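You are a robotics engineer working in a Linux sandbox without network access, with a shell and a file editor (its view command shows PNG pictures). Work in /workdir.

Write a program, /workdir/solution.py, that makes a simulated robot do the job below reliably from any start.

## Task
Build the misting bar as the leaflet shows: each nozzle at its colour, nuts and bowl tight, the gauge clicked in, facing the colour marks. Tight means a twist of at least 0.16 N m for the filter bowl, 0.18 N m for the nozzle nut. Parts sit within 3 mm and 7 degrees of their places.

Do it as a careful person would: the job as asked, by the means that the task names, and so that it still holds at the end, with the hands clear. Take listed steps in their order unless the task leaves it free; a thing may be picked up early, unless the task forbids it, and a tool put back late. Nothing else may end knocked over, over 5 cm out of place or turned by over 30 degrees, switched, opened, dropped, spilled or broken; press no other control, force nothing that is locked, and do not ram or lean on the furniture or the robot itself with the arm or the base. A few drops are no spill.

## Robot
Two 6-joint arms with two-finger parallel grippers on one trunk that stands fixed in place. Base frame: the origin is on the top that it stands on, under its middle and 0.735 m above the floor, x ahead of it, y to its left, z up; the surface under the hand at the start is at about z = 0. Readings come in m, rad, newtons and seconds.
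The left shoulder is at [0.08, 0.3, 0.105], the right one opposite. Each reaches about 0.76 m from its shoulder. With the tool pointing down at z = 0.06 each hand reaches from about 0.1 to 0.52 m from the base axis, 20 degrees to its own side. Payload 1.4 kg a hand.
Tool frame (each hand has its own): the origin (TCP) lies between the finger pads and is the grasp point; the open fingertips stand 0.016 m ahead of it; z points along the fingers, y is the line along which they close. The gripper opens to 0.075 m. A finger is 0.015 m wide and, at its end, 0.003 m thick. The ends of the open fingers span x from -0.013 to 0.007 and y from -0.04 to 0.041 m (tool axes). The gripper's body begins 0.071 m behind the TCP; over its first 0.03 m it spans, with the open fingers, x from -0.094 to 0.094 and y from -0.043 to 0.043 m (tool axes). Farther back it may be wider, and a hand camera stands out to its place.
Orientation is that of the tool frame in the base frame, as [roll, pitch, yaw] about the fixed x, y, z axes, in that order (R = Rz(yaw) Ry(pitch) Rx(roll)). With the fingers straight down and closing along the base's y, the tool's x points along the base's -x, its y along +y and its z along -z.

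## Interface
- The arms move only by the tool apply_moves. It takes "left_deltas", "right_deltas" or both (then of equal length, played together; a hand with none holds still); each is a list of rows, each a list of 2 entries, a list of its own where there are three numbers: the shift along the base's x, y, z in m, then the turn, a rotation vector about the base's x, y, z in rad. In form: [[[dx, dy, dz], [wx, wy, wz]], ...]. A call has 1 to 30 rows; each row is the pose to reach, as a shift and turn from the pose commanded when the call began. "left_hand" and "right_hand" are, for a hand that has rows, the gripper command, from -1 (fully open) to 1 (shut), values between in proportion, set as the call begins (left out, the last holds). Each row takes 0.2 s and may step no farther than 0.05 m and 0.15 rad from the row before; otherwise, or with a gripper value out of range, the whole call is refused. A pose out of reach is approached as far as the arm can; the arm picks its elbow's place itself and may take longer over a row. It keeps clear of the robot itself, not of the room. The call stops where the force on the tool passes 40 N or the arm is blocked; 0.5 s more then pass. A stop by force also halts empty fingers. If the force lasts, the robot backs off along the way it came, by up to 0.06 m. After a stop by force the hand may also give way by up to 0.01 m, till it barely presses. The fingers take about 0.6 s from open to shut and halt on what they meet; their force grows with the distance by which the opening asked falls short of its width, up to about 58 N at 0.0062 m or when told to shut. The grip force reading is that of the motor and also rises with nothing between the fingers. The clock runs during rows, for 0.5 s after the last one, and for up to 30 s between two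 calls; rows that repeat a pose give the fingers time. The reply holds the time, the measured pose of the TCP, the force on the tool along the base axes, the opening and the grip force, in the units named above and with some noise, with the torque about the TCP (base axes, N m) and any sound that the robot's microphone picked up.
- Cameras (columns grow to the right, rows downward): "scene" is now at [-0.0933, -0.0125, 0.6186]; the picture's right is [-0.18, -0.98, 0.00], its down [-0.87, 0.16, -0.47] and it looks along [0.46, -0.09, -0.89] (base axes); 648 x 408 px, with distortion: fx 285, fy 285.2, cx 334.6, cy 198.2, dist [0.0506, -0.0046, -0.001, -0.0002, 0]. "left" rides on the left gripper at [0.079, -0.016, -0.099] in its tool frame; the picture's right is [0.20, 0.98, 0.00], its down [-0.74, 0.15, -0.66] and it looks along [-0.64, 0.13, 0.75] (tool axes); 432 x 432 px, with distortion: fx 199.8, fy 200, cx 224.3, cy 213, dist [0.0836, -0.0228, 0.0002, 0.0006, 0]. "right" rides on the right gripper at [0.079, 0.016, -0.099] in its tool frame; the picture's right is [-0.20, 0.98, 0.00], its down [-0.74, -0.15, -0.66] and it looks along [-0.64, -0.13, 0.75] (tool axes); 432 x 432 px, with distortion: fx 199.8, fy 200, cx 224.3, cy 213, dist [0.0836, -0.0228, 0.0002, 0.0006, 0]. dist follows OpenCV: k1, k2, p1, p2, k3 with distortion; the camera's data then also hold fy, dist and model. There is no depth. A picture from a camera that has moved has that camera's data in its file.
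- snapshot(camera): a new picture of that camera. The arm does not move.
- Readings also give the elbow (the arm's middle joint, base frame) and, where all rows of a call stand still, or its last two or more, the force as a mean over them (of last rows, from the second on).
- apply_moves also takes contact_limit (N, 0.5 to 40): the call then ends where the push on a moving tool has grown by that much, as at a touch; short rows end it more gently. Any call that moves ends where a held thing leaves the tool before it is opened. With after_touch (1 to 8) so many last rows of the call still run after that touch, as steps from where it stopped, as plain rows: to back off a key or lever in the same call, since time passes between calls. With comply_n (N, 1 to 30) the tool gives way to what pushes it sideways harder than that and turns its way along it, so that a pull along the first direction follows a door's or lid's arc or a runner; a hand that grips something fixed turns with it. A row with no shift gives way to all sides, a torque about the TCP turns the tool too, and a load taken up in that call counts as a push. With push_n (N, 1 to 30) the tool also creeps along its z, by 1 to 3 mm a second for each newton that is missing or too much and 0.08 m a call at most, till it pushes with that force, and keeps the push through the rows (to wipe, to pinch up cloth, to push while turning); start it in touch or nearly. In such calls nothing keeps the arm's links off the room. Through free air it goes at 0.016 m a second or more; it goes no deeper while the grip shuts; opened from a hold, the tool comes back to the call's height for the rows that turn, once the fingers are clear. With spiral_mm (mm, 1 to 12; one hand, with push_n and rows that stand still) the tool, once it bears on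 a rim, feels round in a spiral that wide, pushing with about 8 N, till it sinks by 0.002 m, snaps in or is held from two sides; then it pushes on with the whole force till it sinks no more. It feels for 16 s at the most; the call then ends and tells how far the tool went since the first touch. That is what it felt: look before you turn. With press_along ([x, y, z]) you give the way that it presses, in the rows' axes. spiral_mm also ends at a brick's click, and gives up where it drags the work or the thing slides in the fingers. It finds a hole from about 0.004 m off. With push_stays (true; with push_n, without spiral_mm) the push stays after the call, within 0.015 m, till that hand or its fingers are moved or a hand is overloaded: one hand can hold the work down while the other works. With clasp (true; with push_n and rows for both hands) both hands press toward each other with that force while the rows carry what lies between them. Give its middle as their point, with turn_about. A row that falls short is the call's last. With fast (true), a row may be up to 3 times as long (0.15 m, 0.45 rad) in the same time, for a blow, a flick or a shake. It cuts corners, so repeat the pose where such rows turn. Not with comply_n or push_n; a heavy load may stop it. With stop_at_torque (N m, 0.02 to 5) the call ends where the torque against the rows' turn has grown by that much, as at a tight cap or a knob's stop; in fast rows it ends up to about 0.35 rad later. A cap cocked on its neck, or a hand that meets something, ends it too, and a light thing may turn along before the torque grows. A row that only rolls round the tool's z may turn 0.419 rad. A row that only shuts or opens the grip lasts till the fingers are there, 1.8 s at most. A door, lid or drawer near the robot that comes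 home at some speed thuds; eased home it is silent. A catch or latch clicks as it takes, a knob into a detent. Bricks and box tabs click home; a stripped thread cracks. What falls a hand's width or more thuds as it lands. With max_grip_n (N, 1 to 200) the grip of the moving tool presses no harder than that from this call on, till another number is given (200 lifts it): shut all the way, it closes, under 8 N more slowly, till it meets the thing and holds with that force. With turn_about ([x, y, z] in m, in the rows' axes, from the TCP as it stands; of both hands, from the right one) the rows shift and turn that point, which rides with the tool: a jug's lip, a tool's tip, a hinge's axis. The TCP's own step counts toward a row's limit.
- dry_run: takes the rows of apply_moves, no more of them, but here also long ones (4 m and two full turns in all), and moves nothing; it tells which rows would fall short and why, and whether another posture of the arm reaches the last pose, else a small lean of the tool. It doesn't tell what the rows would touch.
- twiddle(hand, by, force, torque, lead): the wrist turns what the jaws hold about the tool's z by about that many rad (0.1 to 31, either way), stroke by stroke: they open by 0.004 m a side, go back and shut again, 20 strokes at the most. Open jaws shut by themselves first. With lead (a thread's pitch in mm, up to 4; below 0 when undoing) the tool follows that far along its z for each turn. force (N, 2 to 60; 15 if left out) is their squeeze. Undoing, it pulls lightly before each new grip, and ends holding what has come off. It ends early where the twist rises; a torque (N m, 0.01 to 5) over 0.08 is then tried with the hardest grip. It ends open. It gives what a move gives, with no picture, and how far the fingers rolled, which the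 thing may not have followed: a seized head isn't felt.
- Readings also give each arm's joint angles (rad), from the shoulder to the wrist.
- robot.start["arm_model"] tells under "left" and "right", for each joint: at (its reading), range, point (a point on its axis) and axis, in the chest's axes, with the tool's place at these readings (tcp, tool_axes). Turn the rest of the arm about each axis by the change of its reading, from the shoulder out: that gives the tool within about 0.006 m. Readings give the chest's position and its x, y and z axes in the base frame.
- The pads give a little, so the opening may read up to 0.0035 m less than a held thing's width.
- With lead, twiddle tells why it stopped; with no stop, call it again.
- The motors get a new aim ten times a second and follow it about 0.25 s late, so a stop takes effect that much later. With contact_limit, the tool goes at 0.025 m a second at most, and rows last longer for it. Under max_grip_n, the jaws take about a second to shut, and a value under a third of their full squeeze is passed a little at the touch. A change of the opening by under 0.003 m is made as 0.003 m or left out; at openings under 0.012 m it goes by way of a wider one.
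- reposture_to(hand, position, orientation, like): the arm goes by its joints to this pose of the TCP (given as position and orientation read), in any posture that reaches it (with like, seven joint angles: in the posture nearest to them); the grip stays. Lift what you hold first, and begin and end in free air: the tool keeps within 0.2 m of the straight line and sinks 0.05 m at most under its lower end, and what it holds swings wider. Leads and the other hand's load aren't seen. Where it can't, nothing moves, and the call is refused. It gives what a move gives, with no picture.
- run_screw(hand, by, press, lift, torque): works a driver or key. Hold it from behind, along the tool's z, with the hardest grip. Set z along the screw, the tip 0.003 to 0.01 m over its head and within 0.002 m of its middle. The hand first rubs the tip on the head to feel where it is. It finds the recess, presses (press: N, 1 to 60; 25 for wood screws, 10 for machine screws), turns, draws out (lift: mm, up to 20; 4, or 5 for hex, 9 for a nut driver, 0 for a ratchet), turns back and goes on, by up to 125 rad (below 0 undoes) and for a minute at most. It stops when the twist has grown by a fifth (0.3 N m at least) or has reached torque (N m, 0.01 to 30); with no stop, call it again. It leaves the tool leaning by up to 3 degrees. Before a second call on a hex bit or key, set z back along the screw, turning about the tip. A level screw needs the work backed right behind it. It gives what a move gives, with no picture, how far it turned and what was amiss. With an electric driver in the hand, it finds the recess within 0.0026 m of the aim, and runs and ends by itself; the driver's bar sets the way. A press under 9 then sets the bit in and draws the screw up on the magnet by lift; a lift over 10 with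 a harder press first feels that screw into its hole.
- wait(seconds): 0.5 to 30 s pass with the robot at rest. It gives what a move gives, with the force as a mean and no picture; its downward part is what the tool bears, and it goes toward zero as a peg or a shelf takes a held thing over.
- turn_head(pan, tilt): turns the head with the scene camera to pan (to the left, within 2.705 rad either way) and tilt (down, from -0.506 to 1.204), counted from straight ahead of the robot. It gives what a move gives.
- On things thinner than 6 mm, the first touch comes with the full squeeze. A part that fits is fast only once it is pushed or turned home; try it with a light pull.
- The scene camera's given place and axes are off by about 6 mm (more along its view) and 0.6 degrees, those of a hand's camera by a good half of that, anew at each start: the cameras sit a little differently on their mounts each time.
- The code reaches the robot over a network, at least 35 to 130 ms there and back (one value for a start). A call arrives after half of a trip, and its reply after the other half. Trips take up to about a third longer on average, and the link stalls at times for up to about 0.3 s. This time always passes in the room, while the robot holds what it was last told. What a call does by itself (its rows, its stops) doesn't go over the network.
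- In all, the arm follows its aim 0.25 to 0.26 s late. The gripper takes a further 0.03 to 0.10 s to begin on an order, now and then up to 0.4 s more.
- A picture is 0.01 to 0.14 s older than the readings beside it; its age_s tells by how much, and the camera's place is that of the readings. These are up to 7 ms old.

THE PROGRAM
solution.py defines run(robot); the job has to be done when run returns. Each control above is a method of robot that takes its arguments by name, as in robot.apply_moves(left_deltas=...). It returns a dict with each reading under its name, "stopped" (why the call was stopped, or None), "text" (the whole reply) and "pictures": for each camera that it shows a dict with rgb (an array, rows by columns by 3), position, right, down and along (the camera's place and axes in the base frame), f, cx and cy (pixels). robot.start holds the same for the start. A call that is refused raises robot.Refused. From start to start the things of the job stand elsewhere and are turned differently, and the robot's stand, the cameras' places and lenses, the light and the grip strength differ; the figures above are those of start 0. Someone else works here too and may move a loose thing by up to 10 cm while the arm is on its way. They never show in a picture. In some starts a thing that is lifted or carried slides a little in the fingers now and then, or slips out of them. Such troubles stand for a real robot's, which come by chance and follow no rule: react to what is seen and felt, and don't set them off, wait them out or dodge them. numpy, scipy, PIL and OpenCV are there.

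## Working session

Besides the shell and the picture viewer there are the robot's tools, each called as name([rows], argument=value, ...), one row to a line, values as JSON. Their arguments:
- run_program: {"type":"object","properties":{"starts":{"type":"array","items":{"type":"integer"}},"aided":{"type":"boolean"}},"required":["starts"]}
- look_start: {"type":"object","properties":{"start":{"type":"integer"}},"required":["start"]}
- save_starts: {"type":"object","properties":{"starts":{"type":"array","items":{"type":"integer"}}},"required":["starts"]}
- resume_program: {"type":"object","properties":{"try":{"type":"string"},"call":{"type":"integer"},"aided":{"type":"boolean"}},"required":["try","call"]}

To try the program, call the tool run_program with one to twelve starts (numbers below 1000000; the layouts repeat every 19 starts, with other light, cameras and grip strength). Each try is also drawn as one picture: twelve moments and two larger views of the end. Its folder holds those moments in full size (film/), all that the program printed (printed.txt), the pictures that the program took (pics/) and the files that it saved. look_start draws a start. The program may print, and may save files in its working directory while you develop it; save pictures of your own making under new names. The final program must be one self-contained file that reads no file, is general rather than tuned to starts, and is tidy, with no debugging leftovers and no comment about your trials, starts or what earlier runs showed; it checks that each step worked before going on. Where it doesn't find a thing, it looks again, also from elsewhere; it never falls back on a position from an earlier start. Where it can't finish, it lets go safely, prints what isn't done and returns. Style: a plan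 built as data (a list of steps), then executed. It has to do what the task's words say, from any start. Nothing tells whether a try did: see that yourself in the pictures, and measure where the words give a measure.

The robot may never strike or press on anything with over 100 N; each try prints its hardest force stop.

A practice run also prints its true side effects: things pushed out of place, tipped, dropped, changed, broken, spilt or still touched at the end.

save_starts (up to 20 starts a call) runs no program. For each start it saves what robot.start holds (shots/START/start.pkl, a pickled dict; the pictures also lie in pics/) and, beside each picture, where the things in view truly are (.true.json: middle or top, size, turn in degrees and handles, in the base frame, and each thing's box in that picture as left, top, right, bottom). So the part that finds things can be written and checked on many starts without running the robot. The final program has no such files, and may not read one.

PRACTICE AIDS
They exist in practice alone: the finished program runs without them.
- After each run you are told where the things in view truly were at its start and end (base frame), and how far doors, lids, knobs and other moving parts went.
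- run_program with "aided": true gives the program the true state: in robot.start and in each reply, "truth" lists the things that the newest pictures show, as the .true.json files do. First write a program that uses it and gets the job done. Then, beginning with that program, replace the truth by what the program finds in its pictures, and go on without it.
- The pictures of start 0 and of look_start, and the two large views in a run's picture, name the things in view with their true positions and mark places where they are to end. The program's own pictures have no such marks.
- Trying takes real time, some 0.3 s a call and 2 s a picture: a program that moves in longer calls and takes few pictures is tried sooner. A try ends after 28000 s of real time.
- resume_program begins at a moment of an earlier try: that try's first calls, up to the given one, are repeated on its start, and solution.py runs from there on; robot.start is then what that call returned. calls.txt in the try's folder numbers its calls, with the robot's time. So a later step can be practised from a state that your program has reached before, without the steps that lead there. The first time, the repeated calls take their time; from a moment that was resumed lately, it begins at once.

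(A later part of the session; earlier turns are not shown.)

run_program(aided=true, starts=[38,39,40,43,47,48,50,51,52,53,54,55])

```text
start 38: the program ran to its end; ended at 545 s after 255 calls; force stops 0; side effects: none; picture: runs/017_start38/film.png
truly, at the start (base frame, m): filter screen middle [0.222, 0.119, 0.036], turned -11.0 degrees; thimble strainer middle [0.307, 0.239, 0.02], turned -88.0 degrees; red mist nozzle middle [0.292, -0.364, 0.025], turned 70.0 degrees; thimble strainer middle [0.202, 0.2, 0.02], turned 98.0 degrees; yellow mist nozzle middle [0.206, -0.284, 0.016], turned -66.0 degrees; thimble strainer middle [0.168, 0.202, 0.011], turned -76.0 degrees; green mist nozzle middle [0.304, -0.406, 0.025], turned 21.0 degrees; thimble strainer middle [0.193, 0.314, 0.02], turned -158.0 degrees; blue mist nozzle middle [0.279, -0.302, 0.025], turned -166.0 degrees; filter bowl middle [0.397, 0.304, 0.033], turned 38.0 degrees; pressure gauge middle [0.465, 0.25, 0.047], turned -65.0 degrees; nozzle nut middle [0.352, -0.257, 0.02], turned 88.0 degrees; nozzle nut middle [0.344, -0.374, 0.02], turned -100.0 degrees; nozzle nut middle [0.401, -0.298, 0.02], turned 70.0 degrees; nozzle nut middle [0.497, -0.32, 0.02], turned 89.0 degrees; yellow t-shirt middle [0.337, -0.561, 0.031], its own corners (two of the hem, then the upper outer ends) [[0.348, -0.593, 0.009], [0.355, -0.567, 0.001], [0.423, -0.503, 0.001], [0.237, -0.588, 0.002]], the middle of its top edge [0.32, -0.517, 0.002], 21% lying open
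truly, at the end (base frame, m): filter screen middle [0.222, 0.119, 0.036], turned -11.0 degrees; thimble strainer middle [0.374, -0.064, 0.074], turned -130.0 degrees; red mist nozzle middle [0.292, -0.364, 0.025], turned 70.0 degrees; thimble strainer middle [0.202, 0.2, 0.02], turned 98.0 degrees; yellow mist nozzle middle [0.229, 0.008, 0.016], turned -147.0 degrees; thimble strainer middle [0.168, 0.202, 0.011], turned -76.0 degrees; green mist nozzle middle [0.304, -0.406, 0.025], turned 21.0 degrees; thimble strainer middle [0.193, 0.314, 0.02], turned -158.0 degrees; blue mist nozzle middle [0.279, -0.302, 0.025], turned -166.0 degrees; filter bowl middle [0.397, 0.304, 0.033], turned 38.0 degrees; pressure gauge middle [0.465, 0.25, 0.047], turned -65.0 degrees; nozzle nut middle [0.352, -0.257, 0.02], turned 88.0 degrees; nozzle nut middle [0.344, -0.374, 0.02], turned -100.0 degrees; nozzle nut middle [0.401, -0.298, 0.02], turned 70.0 degrees; nozzle nut middle [0.497, -0.32, 0.02], turned 89.0 degrees
yellow nozzle on its strainer: the fingers missed the yellow nozzle
yellow nozzle on its strainer: the fingers missed the yellow nozzle
yellow nozzle on its strainer: the fingers missed the yellow nozzle
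yellow nozzle on its strainer: the fingers missed the yellow nozzle
yellow nozzle on its strainer: the fingers missed the yellow nozzle
yellow nozzle on its strainer: the fingers missed the yellow nozzle
yellow nozzle on its strainer: the fingers missed the yellow nozzle
yellow nozzle on its strainer: the fingers missed the yellow nozzle
yellow nozzle on its strainer: the strainer has left its place
yellow nozzle on its strainer: the fingers missed the yellow nozzle
Not done: yellow nozzle on its strainer; nut screwed over the yellow nozzle; gauge clicked in, facing the marks; screen in the filter head; bowl screwed over the screen

start 39: the program ran to its end; ended at 966 s after 456 calls; force stops 0; side effects: none; picture: runs/017_start39/film.png
truly, at the start (base frame, m): filter screen middle [0.313, 0.251, 0.036], turned 96.0 degrees; thimble strainer middle [0.27, 0.273, 0.02], turned -15.0 degrees; red mist nozzle middle [0.286, -0.403, 0.016], turned -123.0 degrees; thimble strainer middle [0.184, 0.129, 0.011], turned 55.0 degrees; yellow mist nozzle middle [0.288, -0.314, 0.025], turned -131.0 degrees; thimble strainer middle [0.298, 0.128, 0.02], turned 104.0 degrees; thimble strainer middle [0.32, 0.293, 0.02], turned 34.0 degrees; blue mist nozzle middle [0.223, -0.349, 0.025], turned -18.0 degrees; filter bowl middle [0.395, 0.29, 0.039], turned -90.0 degrees; pressure gauge middle [0.501, 0.236, 0.019], turned -90.0 degrees; nozzle nut middle [0.314, -0.36, 0.02], turned 100.0 degrees; nozzle nut middle [0.367, -0.432, 0.02], turned -166.0 degrees; nozzle nut middle [0.399, -0.365, 0.02], turned 73.0 degrees; misting bar middle [0.37, -0.066, 0.044], turned -90.0 degrees; misting bar work board middle [0.355, -0.07, 0.015], turned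 -90.0 degrees; yellow t-shirt middle [0.337, -0.611, 0.031], its own corners (two of the hem, then the upper outer ends) [[0.348, -0.643, 0.009], [0.355, -0.617, 0.001], [0.423, -0.553, 0.001], [0.237, -0.638, 0.002]], the middle of its top edge [0.32, -0.567, 0.002], 21% lying open
truly, at the end (base frame, m): filter screen middle [0.374, 0.07, 0.095], turned 96.0 degrees; thimble strainer middle [0.27, 0.273, 0.02], turned -15.0 degrees; red mist nozzle middle [0.374, -0.058, 0.095], turned 12.0 degrees; thimble strainer middle [0.184, 0.129, 0.011], turned 55.0 degrees; yellow mist nozzle middle [0.288, -0.314, 0.025], turned -131.0 degrees; green mist nozzle middle [0.271, -0.484, 0.025], turned 87.0 degrees; thimble strainer middle [0.32, 0.293, 0.02], turned 34.0 degrees; blue mist nozzle middle [0.223, -0.349, 0.025], turned -18.0 degrees; filter bowl middle [0.375, 0.07, 0.099], turned -102.0 degrees; pressure gauge middle [0.375, 0.002, 0.095], turned -89.0 degrees; nozzle nut middle [0.314, -0.36, 0.02], turned 100.0 degrees; nozzle nut middle [0.367, -0.432, 0.02], turned -166.0 degrees; nozzle nut middle [0.375, -0.058, 0.079], turned -94.0 degrees; nozzle nut middle [0.529, -0.426, 0.016], turned -59.0 degrees
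strainer in the red port: the strainer is not where it was
The misting bar is built.

start 40: the program ran to its end; ended at 1006 s after 490 calls; force stops 0; side effects: mb screen is still touched; picture: runs/017_start40/film.png
truly, at the start (base frame, m): filter screen middle [0.27, 0.231, 0.036], turned -172.0 degrees; thimble strainer middle [0.23, 0.091, 0.02], turned 48.0 degrees; red mist nozzle middle [0.236, -0.391, 0.025], turned -113.0 degrees; thimble strainer middle [0.156, 0.15, 0.02], turned -165.0 degrees; yellow mist nozzle middle [0.222, -0.31, 0.025], turned -59.0 degrees; thimble strainer middle [0.131, 0.053, 0.007], turned -3.0 degrees; green mist nozzle middle [0.187, -0.494, 0.016], turned 144.0 degrees; thimble strainer middle [0.345, 0.169, 0.02], turned 61.0 degrees; blue mist nozzle middle [0.195, -0.345, 0.033], turned -90.0 degrees; filter bowl middle [0.274, 0.314, 0.033], turned 167.0 degrees; pressure gauge middle [0.441, 0.238, 0.019], turned -103.0 degrees; nozzle nut middle [0.283, -0.307, 0.02], turned -118.0 degrees; nozzle nut middle [0.258, -0.473, 0.02], turned 169.0 degrees; nozzle nut middle [0.355, -0.356, 0.02], turned -14.0 degrees; nozzle nut middle [0.342, -0.411, 0.02], turned 28.0 degrees; yellow t-shirt middle [0.287, -0.611, 0.031], its own corners (two of the hem, then the upper outer ends) [[0.298, -0.643, 0.009], [0.305, -0.617, 0.001], [0.373, -0.553, 0.001], [0.187, -0.638, 0.002]], the middle of its top edge [0.27, -0.567, 0.002], 21% lying open
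truly, at the end (base frame, m): filter screen middle [0.324, 0.07, 0.109], turned -161.0 degrees; red mist nozzle middle [0.236, -0.391, 0.025], turned -113.0 degrees; thimble strainer middle [0.156, 0.15, 0.02], turned -165.0 degrees; yellow mist nozzle middle [0.222, -0.31, 0.025], turned -59.0 degrees; thimble strainer middle [0.132, 0.052, 0.007], turned -5.0 degrees; green mist nozzle middle [0.324, -0.17, 0.095], turned 14.0 degrees; thimble strainer middle [0.345, 0.169, 0.02], turned 61.0 degrees; blue mist nozzle middle [0.195, -0.345, 0.033], turned -90.0 degrees; filter bowl middle [0.261, 0.272, 0.033], turned -109.0 degrees; pressure gauge middle [0.325, 0.002, 0.095], turned -89.0 degrees; nozzle nut middle [0.325, -0.17, 0.079], turned 52.0 degrees; nozzle nut middle [0.258, -0.473, 0.02], turned 169.0 degrees; nozzle nut middle [0.355, -0.356, 0.02], turned -14.0 degrees; nozzle nut middle [0.342, -0.411, 0.02], turned 28.0 degrees; misting bar middle [0.32, -0.066, 0.044], turned -90.0 degrees; misting bar work board middle [0.305, -0.07, 0.015], turned -90.0 degrees
green nozzle on its strainer: the fingers missed the green nozzle
green nozzle on its strainer: the fingers missed the green nozzle
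green nozzle on its strainer: the fingers missed the green nozzle
green nozzle on its strainer: the fingers missed the green nozzle
green nozzle on its strainer: the fingers missed the green nozzle
green nozzle on its strainer: the fingers missed the green nozzle
screen in the filter head: there is no room for the fingers at the screen
CAP

start 43: the program ran to its end; ended at 999 s after 451 calls; force stops 0; side effects: none; picture: runs/017_start43/film.png
truly, at the start (base frame, m): filter screen middle [0.194, 0.062, 0.036], turned 171.0 degrees; thimble strainer middle [0.34, 0.153, 0.02], turned -60.0 degrees; thimble strainer middle [0.412, 0.215, 0.02], turned 158.0 degrees; yellow mist nozzle middle [0.269, -0.283, 0.025], turned -57.0 degrees; thimble strainer middle [0.176, 0.175, 0.011], turned -115.0 degrees; thimble strainer middle [0.206, 0.116, 0.02], turned -128.0 degrees; blue mist nozzle middle [0.219, -0.322, 0.025], turned -119.0 degrees; filter bowl middle [0.37, 0.277, 0.033], turned 175.0 degrees; pressure gauge middle [0.49, 0.241, 0.019], turned 22.0 degrees; nozzle nut middle [0.285, -0.358, 0.02], turned -108.0 degrees; nozzle nut middle [0.454, -0.329, 0.02], turned 167.0 degrees; nozzle nut middle [0.402, -0.389, 0.02], turned 16.0 degrees; misting bar middle [0.37, -0.066, 0.044], turned -90.0 degrees; misting bar work board middle [0.355, -0.07, 0.015], turned -90.0 degrees; misting bar leaflet middle [0.637, -0.07, 0.133], turned -90.0 degrees; yellow t-shirt middle [0.337, -0.611, 0.031], its own corners (two of the hem, then the upper outer ends) [[0.348, -0.643, 0.009], [0.355, -0.617, 0.001], [0.423, -0.553, 0.001], [0.237, -0.638, 0.002]], the middle of its top edge [0.32, -0.567, 0.002], 21% lying open
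truly, at the end (base frame, m): filter screen middle [0.375, 0.07, 0.095], turned 167.0 degrees; thimble strainer middle [0.34, 0.153, 0.02], turned -60.0 degrees; red mist nozzle middle [0.245, -0.395, 0.033], turned -90.0 degrees; thimble strainer middle [0.412, 0.215, 0.02], turned 159.0 degrees; yellow mist nozzle middle [0.269, -0.283, 0.025], turned -57.0 degrees; thimble strainer middle [0.176, 0.175, 0.011], turned -115.0 degrees; green mist nozzle middle [0.244, -0.472, 0.025], turned -86.0 degrees; blue mist nozzle middle [0.375, -0.226, 0.095], turned -121.0 degrees; filter bowl middle [0.375, 0.07, 0.099], turned -56.0 degrees; pressure gauge middle [0.375, 0.002, 0.095], turned -92.0 degrees; nozzle nut middle [0.375, -0.226, 0.079], turned 64.0 degrees; nozzle nut middle [0.299, -0.461, 0.02], turned 41.0 degrees; nozzle nut middle [0.485, -0.255, 0.023], turned 20.0 degrees; nozzle nut middle [0.402, -0.389, 0.02], turned 16.0 degrees
nut screwed over the blue nozzle: the nut slipped out of the fingers
gauge clicked in, facing the marks: the gauge cannot be put there as it is held
screen in the filter head: the left hand is too far off its aim
bowl screwed over the screen: the bowl is not where it was
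The misting bar is built.

start 47: the program ran to its end; ended at 975 s after 440 calls; force stops 0; side effects: none; picture: runs/017_start47/film.png
truly, at the start (base frame, m): filter screen middle [0.314, 0.222, 0.036], turned -121.0 degrees; thimble strainer middle [0.263, 0.065, 0.02], turned 48.0 degrees; red mist nozzle middle [0.298, -0.464, 0.025], turned -110.0 degrees; thimble strainer middle [0.267, 0.137, 0.02], turned -116.0 degrees; yellow mist nozzle middle [0.282, -0.369, 0.025], turned -83.0 degrees; thimble strainer middle [0.149, 0.047, 0.011], turned -98.0 degrees; green mist nozzle middle [0.207, -0.505, 0.016], turned -118.0 degrees; thimble strainer middle [0.195, 0.167, 0.02], turned -176.0 degrees; blue mist nozzle middle [0.245, -0.395, 0.033], turned -90.0 degrees; filter bowl middle [0.395, 0.24, 0.039], turned -90.0 degrees; pressure gauge middle [0.419, 0.18, 0.019], turned -62.0 degrees; nozzle nut middle [0.331, -0.377, 0.02], turned 100.0 degrees; nozzle nut middle [0.367, -0.534, 0.02], turned -60.0 degrees; nozzle nut middle [0.51, -0.419, 0.02], turned 93.0 degrees; nozzle nut middle [0.417, -0.541, 0.02], turned 180.0 degrees; yellow t-shirt middle [0.337, -0.661, 0.031], its own corners (two of the hem, then the upper outer ends) [[0.348, -0.693, 0.009], [0.355, -0.667, 0.001], [0.423, -0.603, 0.001], [0.237, -0.688, 0.002]], the middle of its top edge [0.32, -0.617, 0.002], 21% lying open
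truly, at the end (base frame, m): filter screen middle [0.375, 0.02, 0.095], turned -142.0 degrees; red mist nozzle middle [0.298, -0.464, 0.025], turned -110.0 degrees; thimble strainer middle [0.267, 0.137, 0.02], turned -116.0 degrees; yellow mist nozzle middle [0.282, -0.369, 0.025], turned -83.0 degrees; thimble strainer middle [0.149, 0.047, 0.011], turned -98.0 degrees; green mist nozzle middle [0.374, -0.221, 0.095], turned -151.0 degrees; thimble strainer middle [0.195, 0.167, 0.02], turned -176.0 degrees; blue mist nozzle middle [0.245, -0.395, 0.033], turned -90.0 degrees; filter bowl middle [0.375, 0.02, 0.099], turned -106.0 degrees; pressure gauge middle [0.375, -0.048, 0.095], turned -89.0 degrees; nozzle nut middle [0.375, -0.22, 0.079], turned -90.0 degrees; nozzle nut middle [0.367, -0.534, 0.02], turned -60.0 degrees; nozzle nut middle [0.51, -0.419, 0.02], turned 93.0 degrees; nozzle nut middle [0.417, -0.541, 0.02], turned 180.0 degrees
gauge clicked in, facing the marks: the gauge is not where it was
The misting bar is built.

start 48: the program ran to its end; ended at 1088 s after 522 calls; force stops 0; side effects: none; picture: runs/017_start48/film.png
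truly, at the start (base frame, m): filter screen middle [0.274, 0.129, 0.036], turned 33.0 degrees; thimble strainer middle [0.363, 0.11, 0.02], turned 1.0 degrees; thimble strainer middle [0.172, 0.166, 0.011], turned -175.0 degrees; yellow mist nozzle middle [0.273, -0.342, 0.016], turned -115.0 degrees; thimble strainer middle [0.299, 0.039, 0.02], turned -98.0 degrees; green mist nozzle middle [0.226, -0.533, 0.025], turned -149.0 degrees; thimble strainer middle [0.238, 0.046, 0.02], turned 76.0 degrees; blue mist nozzle middle [0.279, -0.407, 0.025], turned 107.0 degrees; filter bowl middle [0.378, 0.202, 0.033], turned -92.0 degrees; pressure gauge middle [0.438, 0.172, 0.019], turned 177.0 degrees; nozzle nut middle [0.311, -0.342, 0.02], turned -114.0 degrees; nozzle nut middle [0.38, -0.516, 0.02], turned -45.0 degrees; nozzle nut middle [0.463, -0.37, 0.02], turned -91.0 degrees; nozzle nut middle [0.48, -0.426, 0.02], turned -155.0 degrees; misting bar middle [0.37, -0.116, 0.044], turned -90.0 degrees; misting bar work board middle [0.355, -0.12, 0.015], turned -90.0 degrees
truly, at the end (base frame, m): filter screen middle [0.375, 0.02, 0.095], turned 26.0 degrees; thimble strainer middle [0.363, 0.11, 0.02], turned 1.0 degrees; thimble strainer middle [0.172, 0.166, 0.011], turned -175.0 degrees; yellow mist nozzle middle [0.374, -0.164, 0.095], turned 15.0 degrees; thimble strainer middle [0.238, 0.046, 0.02], turned 76.0 degrees; blue mist nozzle middle [0.279, -0.407, 0.025], turned 107.0 degrees; filter bowl middle [0.375, 0.02, 0.099], turned 94.0 degrees; pressure gauge middle [0.375, -0.048, 0.095], turned -91.0 degrees; nozzle nut middle [0.375, -0.164, 0.079], turned 58.0 degrees; nozzle nut middle [0.38, -0.516, 0.02], turned -45.0 degrees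; nozzle nut middle [0.463, -0.37, 0.02], turned -91.0 degrees; nozzle nut middle [0.48, -0.426, 0.02], turned -155.0 degrees
gauge clicked in, facing the marks: there is no room for the fingers at the gauge
gauge clicked in, facing the marks: the gauge slipped out of the fingers
The misting bar is built.

start 50: the program ran to its end; ended at 1081 s after 526 calls; force stops 0; side effects: none; picture: runs/017_start50/film.png
truly, at the start (base frame, m): filter screen middle [0.306, 0.21, 0.036], turned -109.0 degrees; thimble strainer middle [0.29, 0.291, 0.02], turned -116.0 degrees; red mist nozzle middle [0.245, -0.345, 0.033], turned -90.0 degrees; thimble strainer middle [0.354, 0.226, 0.02], turned -97.0 degrees; yellow mist nozzle middle [0.272, -0.262, 0.025], turned -169.0 degrees; thimble strainer middle [0.203, 0.339, 0.02], turned 119.0 degrees; green mist nozzle middle [0.267, -0.424, 0.025], turned 167.0 degrees; thimble strainer middle [0.182, 0.222, 0.01], turned -59.0 degrees; blue mist nozzle middle [0.325, -0.287, 0.025], turned -155.0 degrees; filter bowl middle [0.306, 0.351, 0.033], turned -40.0 degrees; pressure gauge middle [0.459, 0.294, 0.019], turned 67.0 degrees; nozzle nut middle [0.344, -0.242, 0.02], turned 120.0 degrees; nozzle nut middle [0.343, -0.405, 0.02], turned 27.0 degrees; nozzle nut middle [0.408, -0.315, 0.02], turned 163.0 degrees; nozzle nut middle [0.42, -0.425, 0.02], turned -75.0 degrees; yellow t-shirt middle [0.337, -0.561, 0.031], its own corners (two of the hem, then the upper outer ends) [[0.348, -0.593, 0.009], [0.355, -0.567, 0.001], [0.423, -0.503, 0.001], [0.237, -0.588, 0.002]], the middle of its top edge [0.32, -0.517, 0.002], 21% lying open
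truly, at the end (base frame, m): filter screen middle [0.375, 0.12, 0.095], turned -150.0 degrees; thimble strainer middle [0.29, 0.291, 0.02], turned -116.0 degrees; red mist nozzle middle [0.374, -0.008, 0.095], turned -35.0 degrees; yellow mist nozzle middle [0.272, -0.262, 0.025], turned -169.0 degrees; thimble strainer middle [0.203, 0.339, 0.02], turned 119.0 degrees; green mist nozzle middle [0.267, -0.424, 0.025], turned 167.0 degrees; thimble strainer middle [0.182, 0.222, 0.01], turned -59.0 degrees; blue mist nozzle middle [0.325, -0.287, 0.025], turned -155.0 degrees; filter bowl middle [0.375, 0.12, 0.099], turned 16.0 degrees; pressure gauge middle [0.375, 0.052, 0.095], turned -89.0 degrees; nozzle nut middle [0.375, -0.008, 0.079], turned -67.0 degrees; nozzle nut middle [0.343, -0.405, 0.02], turned 27.0 degrees; nozzle nut middle [0.408, -0.315, 0.02], turned 163.0 degrees; nozzle nut middle [0.42, -0.425, 0.02], turned -75.0 degrees
screen in the filter head: the screen is not in its place
screen in the filter head: the fingers missed the screen
screen in the filter head: the fingers missed the screen
The misting bar is built.

start 51: the program ran to its end; ended at 1007 s after 436 calls; force stops 0; side effects: none; picture: runs/017_start51/film.png
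truly, at the start (base frame, m): filter screen middle [0.33, 0.553, 0.036], turned 59.0 degrees; thimble strainer middle [0.277, 0.393, 0.02], turned 6.0 degrees; red mist nozzle middle [0.207, -0.13, 0.016], turned 88.0 degrees; yellow mist nozzle middle [0.217, -0.05, 0.025], turned 38.0 degrees; thimble strainer middle [0.159, 0.56, 0.011], turned -139.0 degrees; green mist nozzle middle [0.281, -0.163, 0.025], turned 108.0 degrees; thimble strainer middle [0.15, 0.485, 0.011], turned -110.0 degrees; blue mist nozzle middle [0.245, -0.095, 0.033], turned -90.0 degrees; filter bowl middle [0.395, 0.54, 0.039], turned -90.0 degrees; pressure gauge middle [0.52, 0.503, 0.02], turned 107.0 degrees; nozzle nut middle [0.301, -0.06, 0.02], turned -95.0 degrees; nozzle nut middle [0.371, -0.229, 0.02], turned 155.0 degrees; nozzle nut middle [0.466, -0.068, 0.02], turned -25.0 degrees; nozzle nut middle [0.496, -0.129, 0.02], turned 135.0 degrees; yellow t-shirt middle [0.337, -0.361, 0.031], its own corners (two of the hem, then the upper outer ends) [[0.348, -0.393, 0.009], [0.355, -0.367, 0.001], [0.423, -0.303, 0.001], [0.237, -0.388, 0.002]], the middle of its top edge [0.32, -0.317, 0.002], 21% lying open
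truly, at the end (base frame, m): filter screen middle [0.33, 0.553, 0.036], turned 59.0 degrees; red mist nozzle middle [0.376, 0.192, 0.095], turned -1.0 degrees; thimble strainer middle [0.167, 0.43, 0.011], turned 16.0 degrees; yellow mist nozzle middle [0.217, -0.05, 0.025], turned 37.0 degrees; thimble strainer middle [0.159, 0.56, 0.011], turned -139.0 degrees; green mist nozzle middle [0.281, -0.163, 0.025], turned 107.0 degrees; thimble strainer middle [0.15, 0.485, 0.011], turned -110.0 degrees; blue mist nozzle middle [0.245, -0.095, 0.033], turned -90.0 degrees; filter bowl middle [0.395, 0.54, 0.039], turned -90.0 degrees; pressure gauge middle [0.52, 0.503, 0.019], turned 107.0 degrees; nozzle nut middle [0.375, 0.192, 0.079], turned 79.0 degrees; nozzle nut middle [0.371, -0.229, 0.02], turned 155.0 degrees; nozzle nut middle [0.466, -0.068, 0.02], turned -25.0 degrees; nozzle nut middle [0.496, -0.129, 0.02], turned 134.0 degrees; misting bar work board middle [0.355, 0.18, 0.015], turned -90.0 degrees; misting bar middle [0.37, 0.184, 0.044], turned -90.0 degrees
gauge clicked in, facing the marks: the gauge is nowhere to be seen
gauge clicked in, facing the marks: the gauge is nowhere to be seen
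gauge clicked in, facing the marks: the gauge is nowhere to be seen
gauge clicked in, facing the marks: the gauge is nowhere to be seen
CAP

start 52: the program ran to its end; ended at 389 s after 186 calls; force stops 0; side effects: none; picture: runs/017_start52/film.png
truly, at the start (base frame, m): filter screen middle [0.343, 0.322, 0.036], turned 133.0 degrees; thimble strainer middle [0.147, 0.293, 0.011], turned 133.0 degrees; red mist nozzle middle [0.217, -0.337, 0.025], turned -74.0 degrees; thimble strainer middle [0.278, 0.201, 0.02], turned 114.0 degrees; yellow mist nozzle middle [0.268, -0.232, 0.025], turned -83.0 degrees; thimble strainer middle [0.402, 0.336, 0.02], turned -138.0 degrees; thimble strainer middle [0.245, 0.098, 0.02], turned -172.0 degrees; blue mist nozzle middle [0.207, -0.258, 0.016], turned 60.0 degrees; filter bowl middle [0.28, 0.366, 0.033], turned 104.0 degrees; pressure gauge middle [0.467, 0.299, 0.019], turned 63.0 degrees; nozzle nut middle [0.355, -0.249, 0.02], turned 166.0 degrees; nozzle nut middle [0.337, -0.413, 0.02], turned 63.0 degrees; nozzle nut middle [0.465, -0.264, 0.02], turned -162.0 degrees; nozzle nut middle [0.517, -0.349, 0.02], turned 41.0 degrees; yellow t-shirt middle [0.337, -0.561, 0.031], its own corners (two of the hem, then the upper outer ends) [[0.348, -0.593, 0.009], [0.355, -0.567, 0.001], [0.423, -0.503, 0.001], [0.237, -0.588, 0.002]], the middle of its top edge [0.32, -0.517, 0.002], 21% lying open; misting bar middle [0.37, -0.016, 0.044], turned -90.0 degrees
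truly, at the end (base frame, m): filter screen middle [0.343, 0.322, 0.036], turned 133.0 degrees; thimble strainer middle [0.147, 0.293, 0.011], turned 133.0 degrees; red mist nozzle middle [0.217, -0.337, 0.025], turned -74.0 degrees; thimble strainer middle [0.278, 0.201, 0.02], turned 114.0 degrees; yellow mist nozzle middle [0.268, -0.232, 0.025], turned -83.0 degrees; thimble strainer middle [0.402, 0.336, 0.02], turned -138.0 degrees; green mist nozzle middle [0.202, -0.417, 0.017], turned -136.0 degrees; thimble strainer middle [0.375, -0.121, 0.074], turned -175.0 degrees; blue mist nozzle middle [0.207, -0.258, 0.017], turned 59.0 degrees; filter bowl middle [0.322, 0.379, 0.033], turned 20.0 degrees; pressure gauge middle [0.467, 0.299, 0.019], turned 63.0 degrees; nozzle nut middle [0.355, -0.249, 0.02], turned 166.0 degrees; nozzle nut middle [0.337, -0.413, 0.02], turned 63.0 degrees; nozzle nut middle [0.465, -0.264, 0.02], turned -162.0 degrees; nozzle nut middle [0.517, -0.349, 0.02], turned 41.0 degrees
green nozzle on its strainer: the fingers missed the green nozzle
green nozzle on its strainer: the fingers missed the green nozzle
green nozzle on its strainer: the fingers missed the green nozzle
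green nozzle on its strainer: the fingers missed the green nozzle
green nozzle on its strainer: the fingers missed the green nozzle
green nozzle on its strainer: the fingers missed the green nozzle
green nozzle on its strainer: the right arm was stopped: blocked
green nozzle on its strainer: the fingers missed the green nozzle
green nozzle on its strainer: the fingers missed the green nozzle
green nozzle on its strainer: the fingers missed the green nozzle
Not done: green nozzle on its strainer; nut screwed over the green nozzle; gauge clicked in, facing the marks; screen in the filter head; bowl screwed over the screen

start 53: the program ran to its end; ended at 1004 s after 401 calls; force stops 0; side effects: none; picture: runs/017_start53/film.png
truly, at the start (base frame, m): filter screen middle [0.163, 0.236, 0.011], turned -95.0 degrees; red mist nozzle middle [0.272, -0.291, 0.025], turned 19.0 degrees; thimble strainer middle [0.403, 0.367, 0.02], turned 135.0 degrees; yellow mist nozzle middle [0.28, -0.189, 0.025], turned -64.0 degrees; thimble strainer middle [0.21, 0.175, 0.02], turned -113.0 degrees; blue mist nozzle middle [0.297, -0.244, 0.025], turned -147.0 degrees; filter bowl middle [0.314, 0.373, 0.033], turned 46.0 degrees; pressure gauge middle [0.486, 0.353, 0.019], turned -26.0 degrees; nozzle nut middle [0.355, -0.235, 0.02], turned -90.0 degrees; nozzle nut middle [0.355, -0.351, 0.02], turned 127.0 degrees; nozzle nut middle [0.502, -0.254, 0.02], turned -132.0 degrees; nozzle nut middle [0.408, -0.282, 0.02], turned 162.0 degrees; yellow t-shirt middle [0.337, -0.511, 0.031], its own corners (two of the hem, then the upper outer ends) [[0.348, -0.543, 0.009], [0.355, -0.517, 0.001], [0.423, -0.453, 0.001], [0.237, -0.538, 0.002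]], the middle of its top edge [0.32, -0.467, 0.002], 21% lying open; misting bar middle [0.37, 0.034, 0.044], turned -90.0 degrees; misting bar work board middle [0.355, 0.03, 0.015], turned -90.0 degrees; misting bar leaflet middle [0.645, 0.008, 0.133], turned -89.0 degrees
truly, at the end (base frame, m): filter screen middle [0.163, 0.236, 0.011], turned -95.0 degrees; thimble strainer middle [0.147, 0.334, 0.011], turned 166.0 degrees; red mist nozzle middle [0.272, -0.291, 0.025], turned 19.0 degrees; thimble strainer middle [0.403, 0.367, 0.02], turned 135.0 degrees; yellow mist nozzle middle [0.28, -0.189, 0.025], turned -64.0 degrees; green mist nozzle middle [0.219, -0.394, 0.025], turned -26.0 degrees; thimble strainer middle [0.151, 0.393, 0.011], turned -70.0 degrees; blue mist nozzle middle [0.374, -0.126, 0.095], turned -146.0 degrees; filter bowl middle [0.347, 0.344, 0.033], turned -39.0 degrees; pressure gauge middle [0.211, 0.215, 0.032], turned 97.0 degrees; nozzle nut middle [0.375, -0.126, 0.079], turned 72.0 degrees; nozzle nut middle [0.355, -0.351, 0.02], turned 127.0 degrees; nozzle nut middle [0.502, -0.254, 0.02], turned -132.0 degrees; nozzle nut middle [0.408, -0.282, 0.02], turned 162.0 degrees; misting bar middle [0.37, 0.034, 0.044], turned -90.0 degrees; misting bar work board middle [0.355, 0.03, 0.015], turned -90.0 degrees
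gauge clicked in, facing the marks: the gauge is not where it was
gauge clicked in, facing the marks: there is no way to take the gauge
gauge clicked in, facing the marks: there is no way to take the gauge
gauge clicked in, facing the marks: the gauge is nowhere to be seen
gauge clicked in, facing the marks: the gauge is nowhere to be seen
gauge clicked in, facing the marks: the gauge is not where it was
CAP

start 54: the program ran to its end; ended at 956 s after 435 calls; force stops 0; side effects: none; picture: runs/017_start54/film.png
truly, at the start (base frame, m): filter screen middle [0.306, 0.162, 0.036], turned 67.0 degrees; thimble strainer middle [0.184, 0.17, 0.01], turned -110.0 degrees; red mist nozzle middle [0.281, -0.393, 0.025], turned -13.0 degrees; thimble strainer middle [0.229, 0.101, 0.02], turned -4.0 degrees; yellow mist nozzle middle [0.266, -0.314, 0.025], turned 11.0 degrees; thimble strainer middle [0.177, 0.107, 0.011], turned 177.0 degrees; green mist nozzle middle [0.291, -0.437, 0.025], turned -12.0 degrees; thimble strainer middle [0.2, 0.265, 0.02], turned 79.0 degrees; blue mist nozzle middle [0.271, -0.353, 0.025], turned 42.0 degrees; filter bowl middle [0.323, 0.29, 0.033], turned 116.0 degrees; pressure gauge middle [0.516, 0.234, 0.019], turned -65.0 degrees; nozzle nut middle [0.355, -0.335, 0.02], turned -90.0 degrees; nozzle nut middle [0.335, -0.388, 0.02], turned 26.0 degrees; nozzle nut middle [0.503, -0.306, 0.02], turned 2.0 degrees; nozzle nut middle [0.529, -0.37, 0.016], turned 130.0 degrees; misting bar middle [0.37, -0.066, 0.044], turned -90.0 degrees
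truly, at the end (base frame, m): filter screen middle [0.374, 0.07, 0.095], turned 71.0 degrees; thimble strainer middle [0.184, 0.17, 0.01], turned -110.0 degrees; red mist nozzle middle [0.281, -0.393, 0.025], turned -14.0 degrees; thimble strainer middle [0.27, 0.046, 0.016], turned 122.0 degrees; yellow mist nozzle middle [0.374, -0.114, 0.095], turned 18.0 degrees; green mist nozzle middle [0.291, -0.437, 0.025], turned -13.0 degrees; thimble strainer middle [0.2, 0.265, 0.02], turned 79.0 degrees; blue mist nozzle middle [0.271, -0.353, 0.025], turned 41.0 degrees; filter bowl middle [0.375, 0.07, 0.099], turned -54.0 degrees; pressure gauge middle [0.375, 0.002, 0.095], turned -89.0 degrees; nozzle nut middle [0.375, -0.114, 0.079], turned 88.0 degrees; nozzle nut middle [0.335, -0.388, 0.02], turned 26.0 degrees; nozzle nut middle [0.503, -0.306, 0.02], turned 2.0 degrees; nozzle nut middle [0.529, -0.37, 0.016], turned 131.0 degrees
strainer in the yellow port: the strainer is not where it was
The misting bar is built.

start 55: the program ran to its end; ended at 920 s after 446 calls; force stops 0; side effects: none; picture: runs/017_start55/film.png
truly, at the start (base frame, m): filter screen middle [0.145, 0.112, 0.011], turned -99.0 degrees; thimble strainer middle [0.356, 0.174, 0.02], turned 46.0 degrees; red mist nozzle middle [0.29, -0.464, 0.025], turned 51.0 degrees; thimble strainer middle [0.35, 0.218, 0.02], turned 81.0 degrees; yellow mist nozzle middle [0.219, -0.354, 0.025], turned -98.0 degrees; thimble strainer middle [0.148, 0.245, 0.011], turned 56.0 degrees; green mist nozzle middle [0.219, -0.496, 0.025], turned 80.0 degrees; thimble strainer middle [0.301, 0.12, 0.02], turned -150.0 degrees; blue mist nozzle middle [0.281, -0.385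, 0.025], turned -121.0 degrees; filter bowl middle [0.295, 0.26, 0.033], turned 87.0 degrees; pressure gauge middle [0.504, 0.166, 0.019], turned -160.0 degrees; nozzle nut middle [0.341, -0.357, 0.02], turned 119.0 degrees; nozzle nut middle [0.349, -0.483, 0.02], turned -154.0 degrees; nozzle nut middle [0.485, -0.353, 0.02], turned -52.0 degrees; nozzle nut middle [0.49, -0.461, 0.02], turned -114.0 degrees; misting bar middle [0.37, -0.116, 0.044], turned -90.0 degrees
truly, at the end (base frame, m): filter screen middle [0.375, 0.019, 0.095], turned -91.0 degrees; thimble strainer middle [0.356, 0.174, 0.02], turned 46.0 degrees; red mist nozzle middle [0.376, -0.108, 0.095], turned 77.0 degrees; thimble strainer middle [0.35, 0.218, 0.02], turned 81.0 degrees; yellow mist nozzle middle [0.219, -0.354, 0.025], turned -98.0 degrees; thimble strainer middle [0.148, 0.245, 0.011], turned 56.0 degrees; blue mist nozzle middle [0.281, -0.385, 0.025], turned -121.0 degrees; filter bowl middle [0.375, 0.02, 0.099], turned -68.0 degrees; pressure gauge middle [0.375, -0.048, 0.095], turned -89.0 degrees; nozzle nut middle [0.341, -0.357, 0.02], turned 119.0 degrees; nozzle nut middle [0.349, -0.483, 0.02], turned -154.0 degrees; nozzle nut middle [0.375, -0.108, 0.079], turned 124.0 degrees; nozzle nut middle [0.49, -0.461, 0.02], turned -114.0 degrees
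gauge clicked in, facing the marks: the gauge cannot be put there as it is held
the gauge is hard to see between the fingers
bowl screwed over the screen: the bowl is not where it was
The misting bar is built.
```

```bash
cd /workdir; ls runs | tail -13; ls runs/017_start38; grep -c . runs/017_start*/log.txt
```

```text
016_start8
017_start38
017_start39
017_start40
017_start43
017_start47
017_start48
017_start50
017_start51
017_start52
017_start53
017_start54
017_start55
calls.txt
ckpt
film
film.png
log.txt
pics
printed.txt
rec.pkl
solution.py
tiles
views
runs/017_start38/log.txt:273
runs/017_start39/log.txt:460
runs/017_start40/log.txt:484
runs/017_start43/log.txt:476
runs/017_start47/log.txt:440
runs/017_start48/log.txt:527
runs/017_start50/log.txt:559
runs/017_start51/log.txt:329
runs/017_start52/log.txt:189
runs/017_start53/log.txt:338
runs/017_start54/log.txt:422
runs/017_start55/log.txt:450
```

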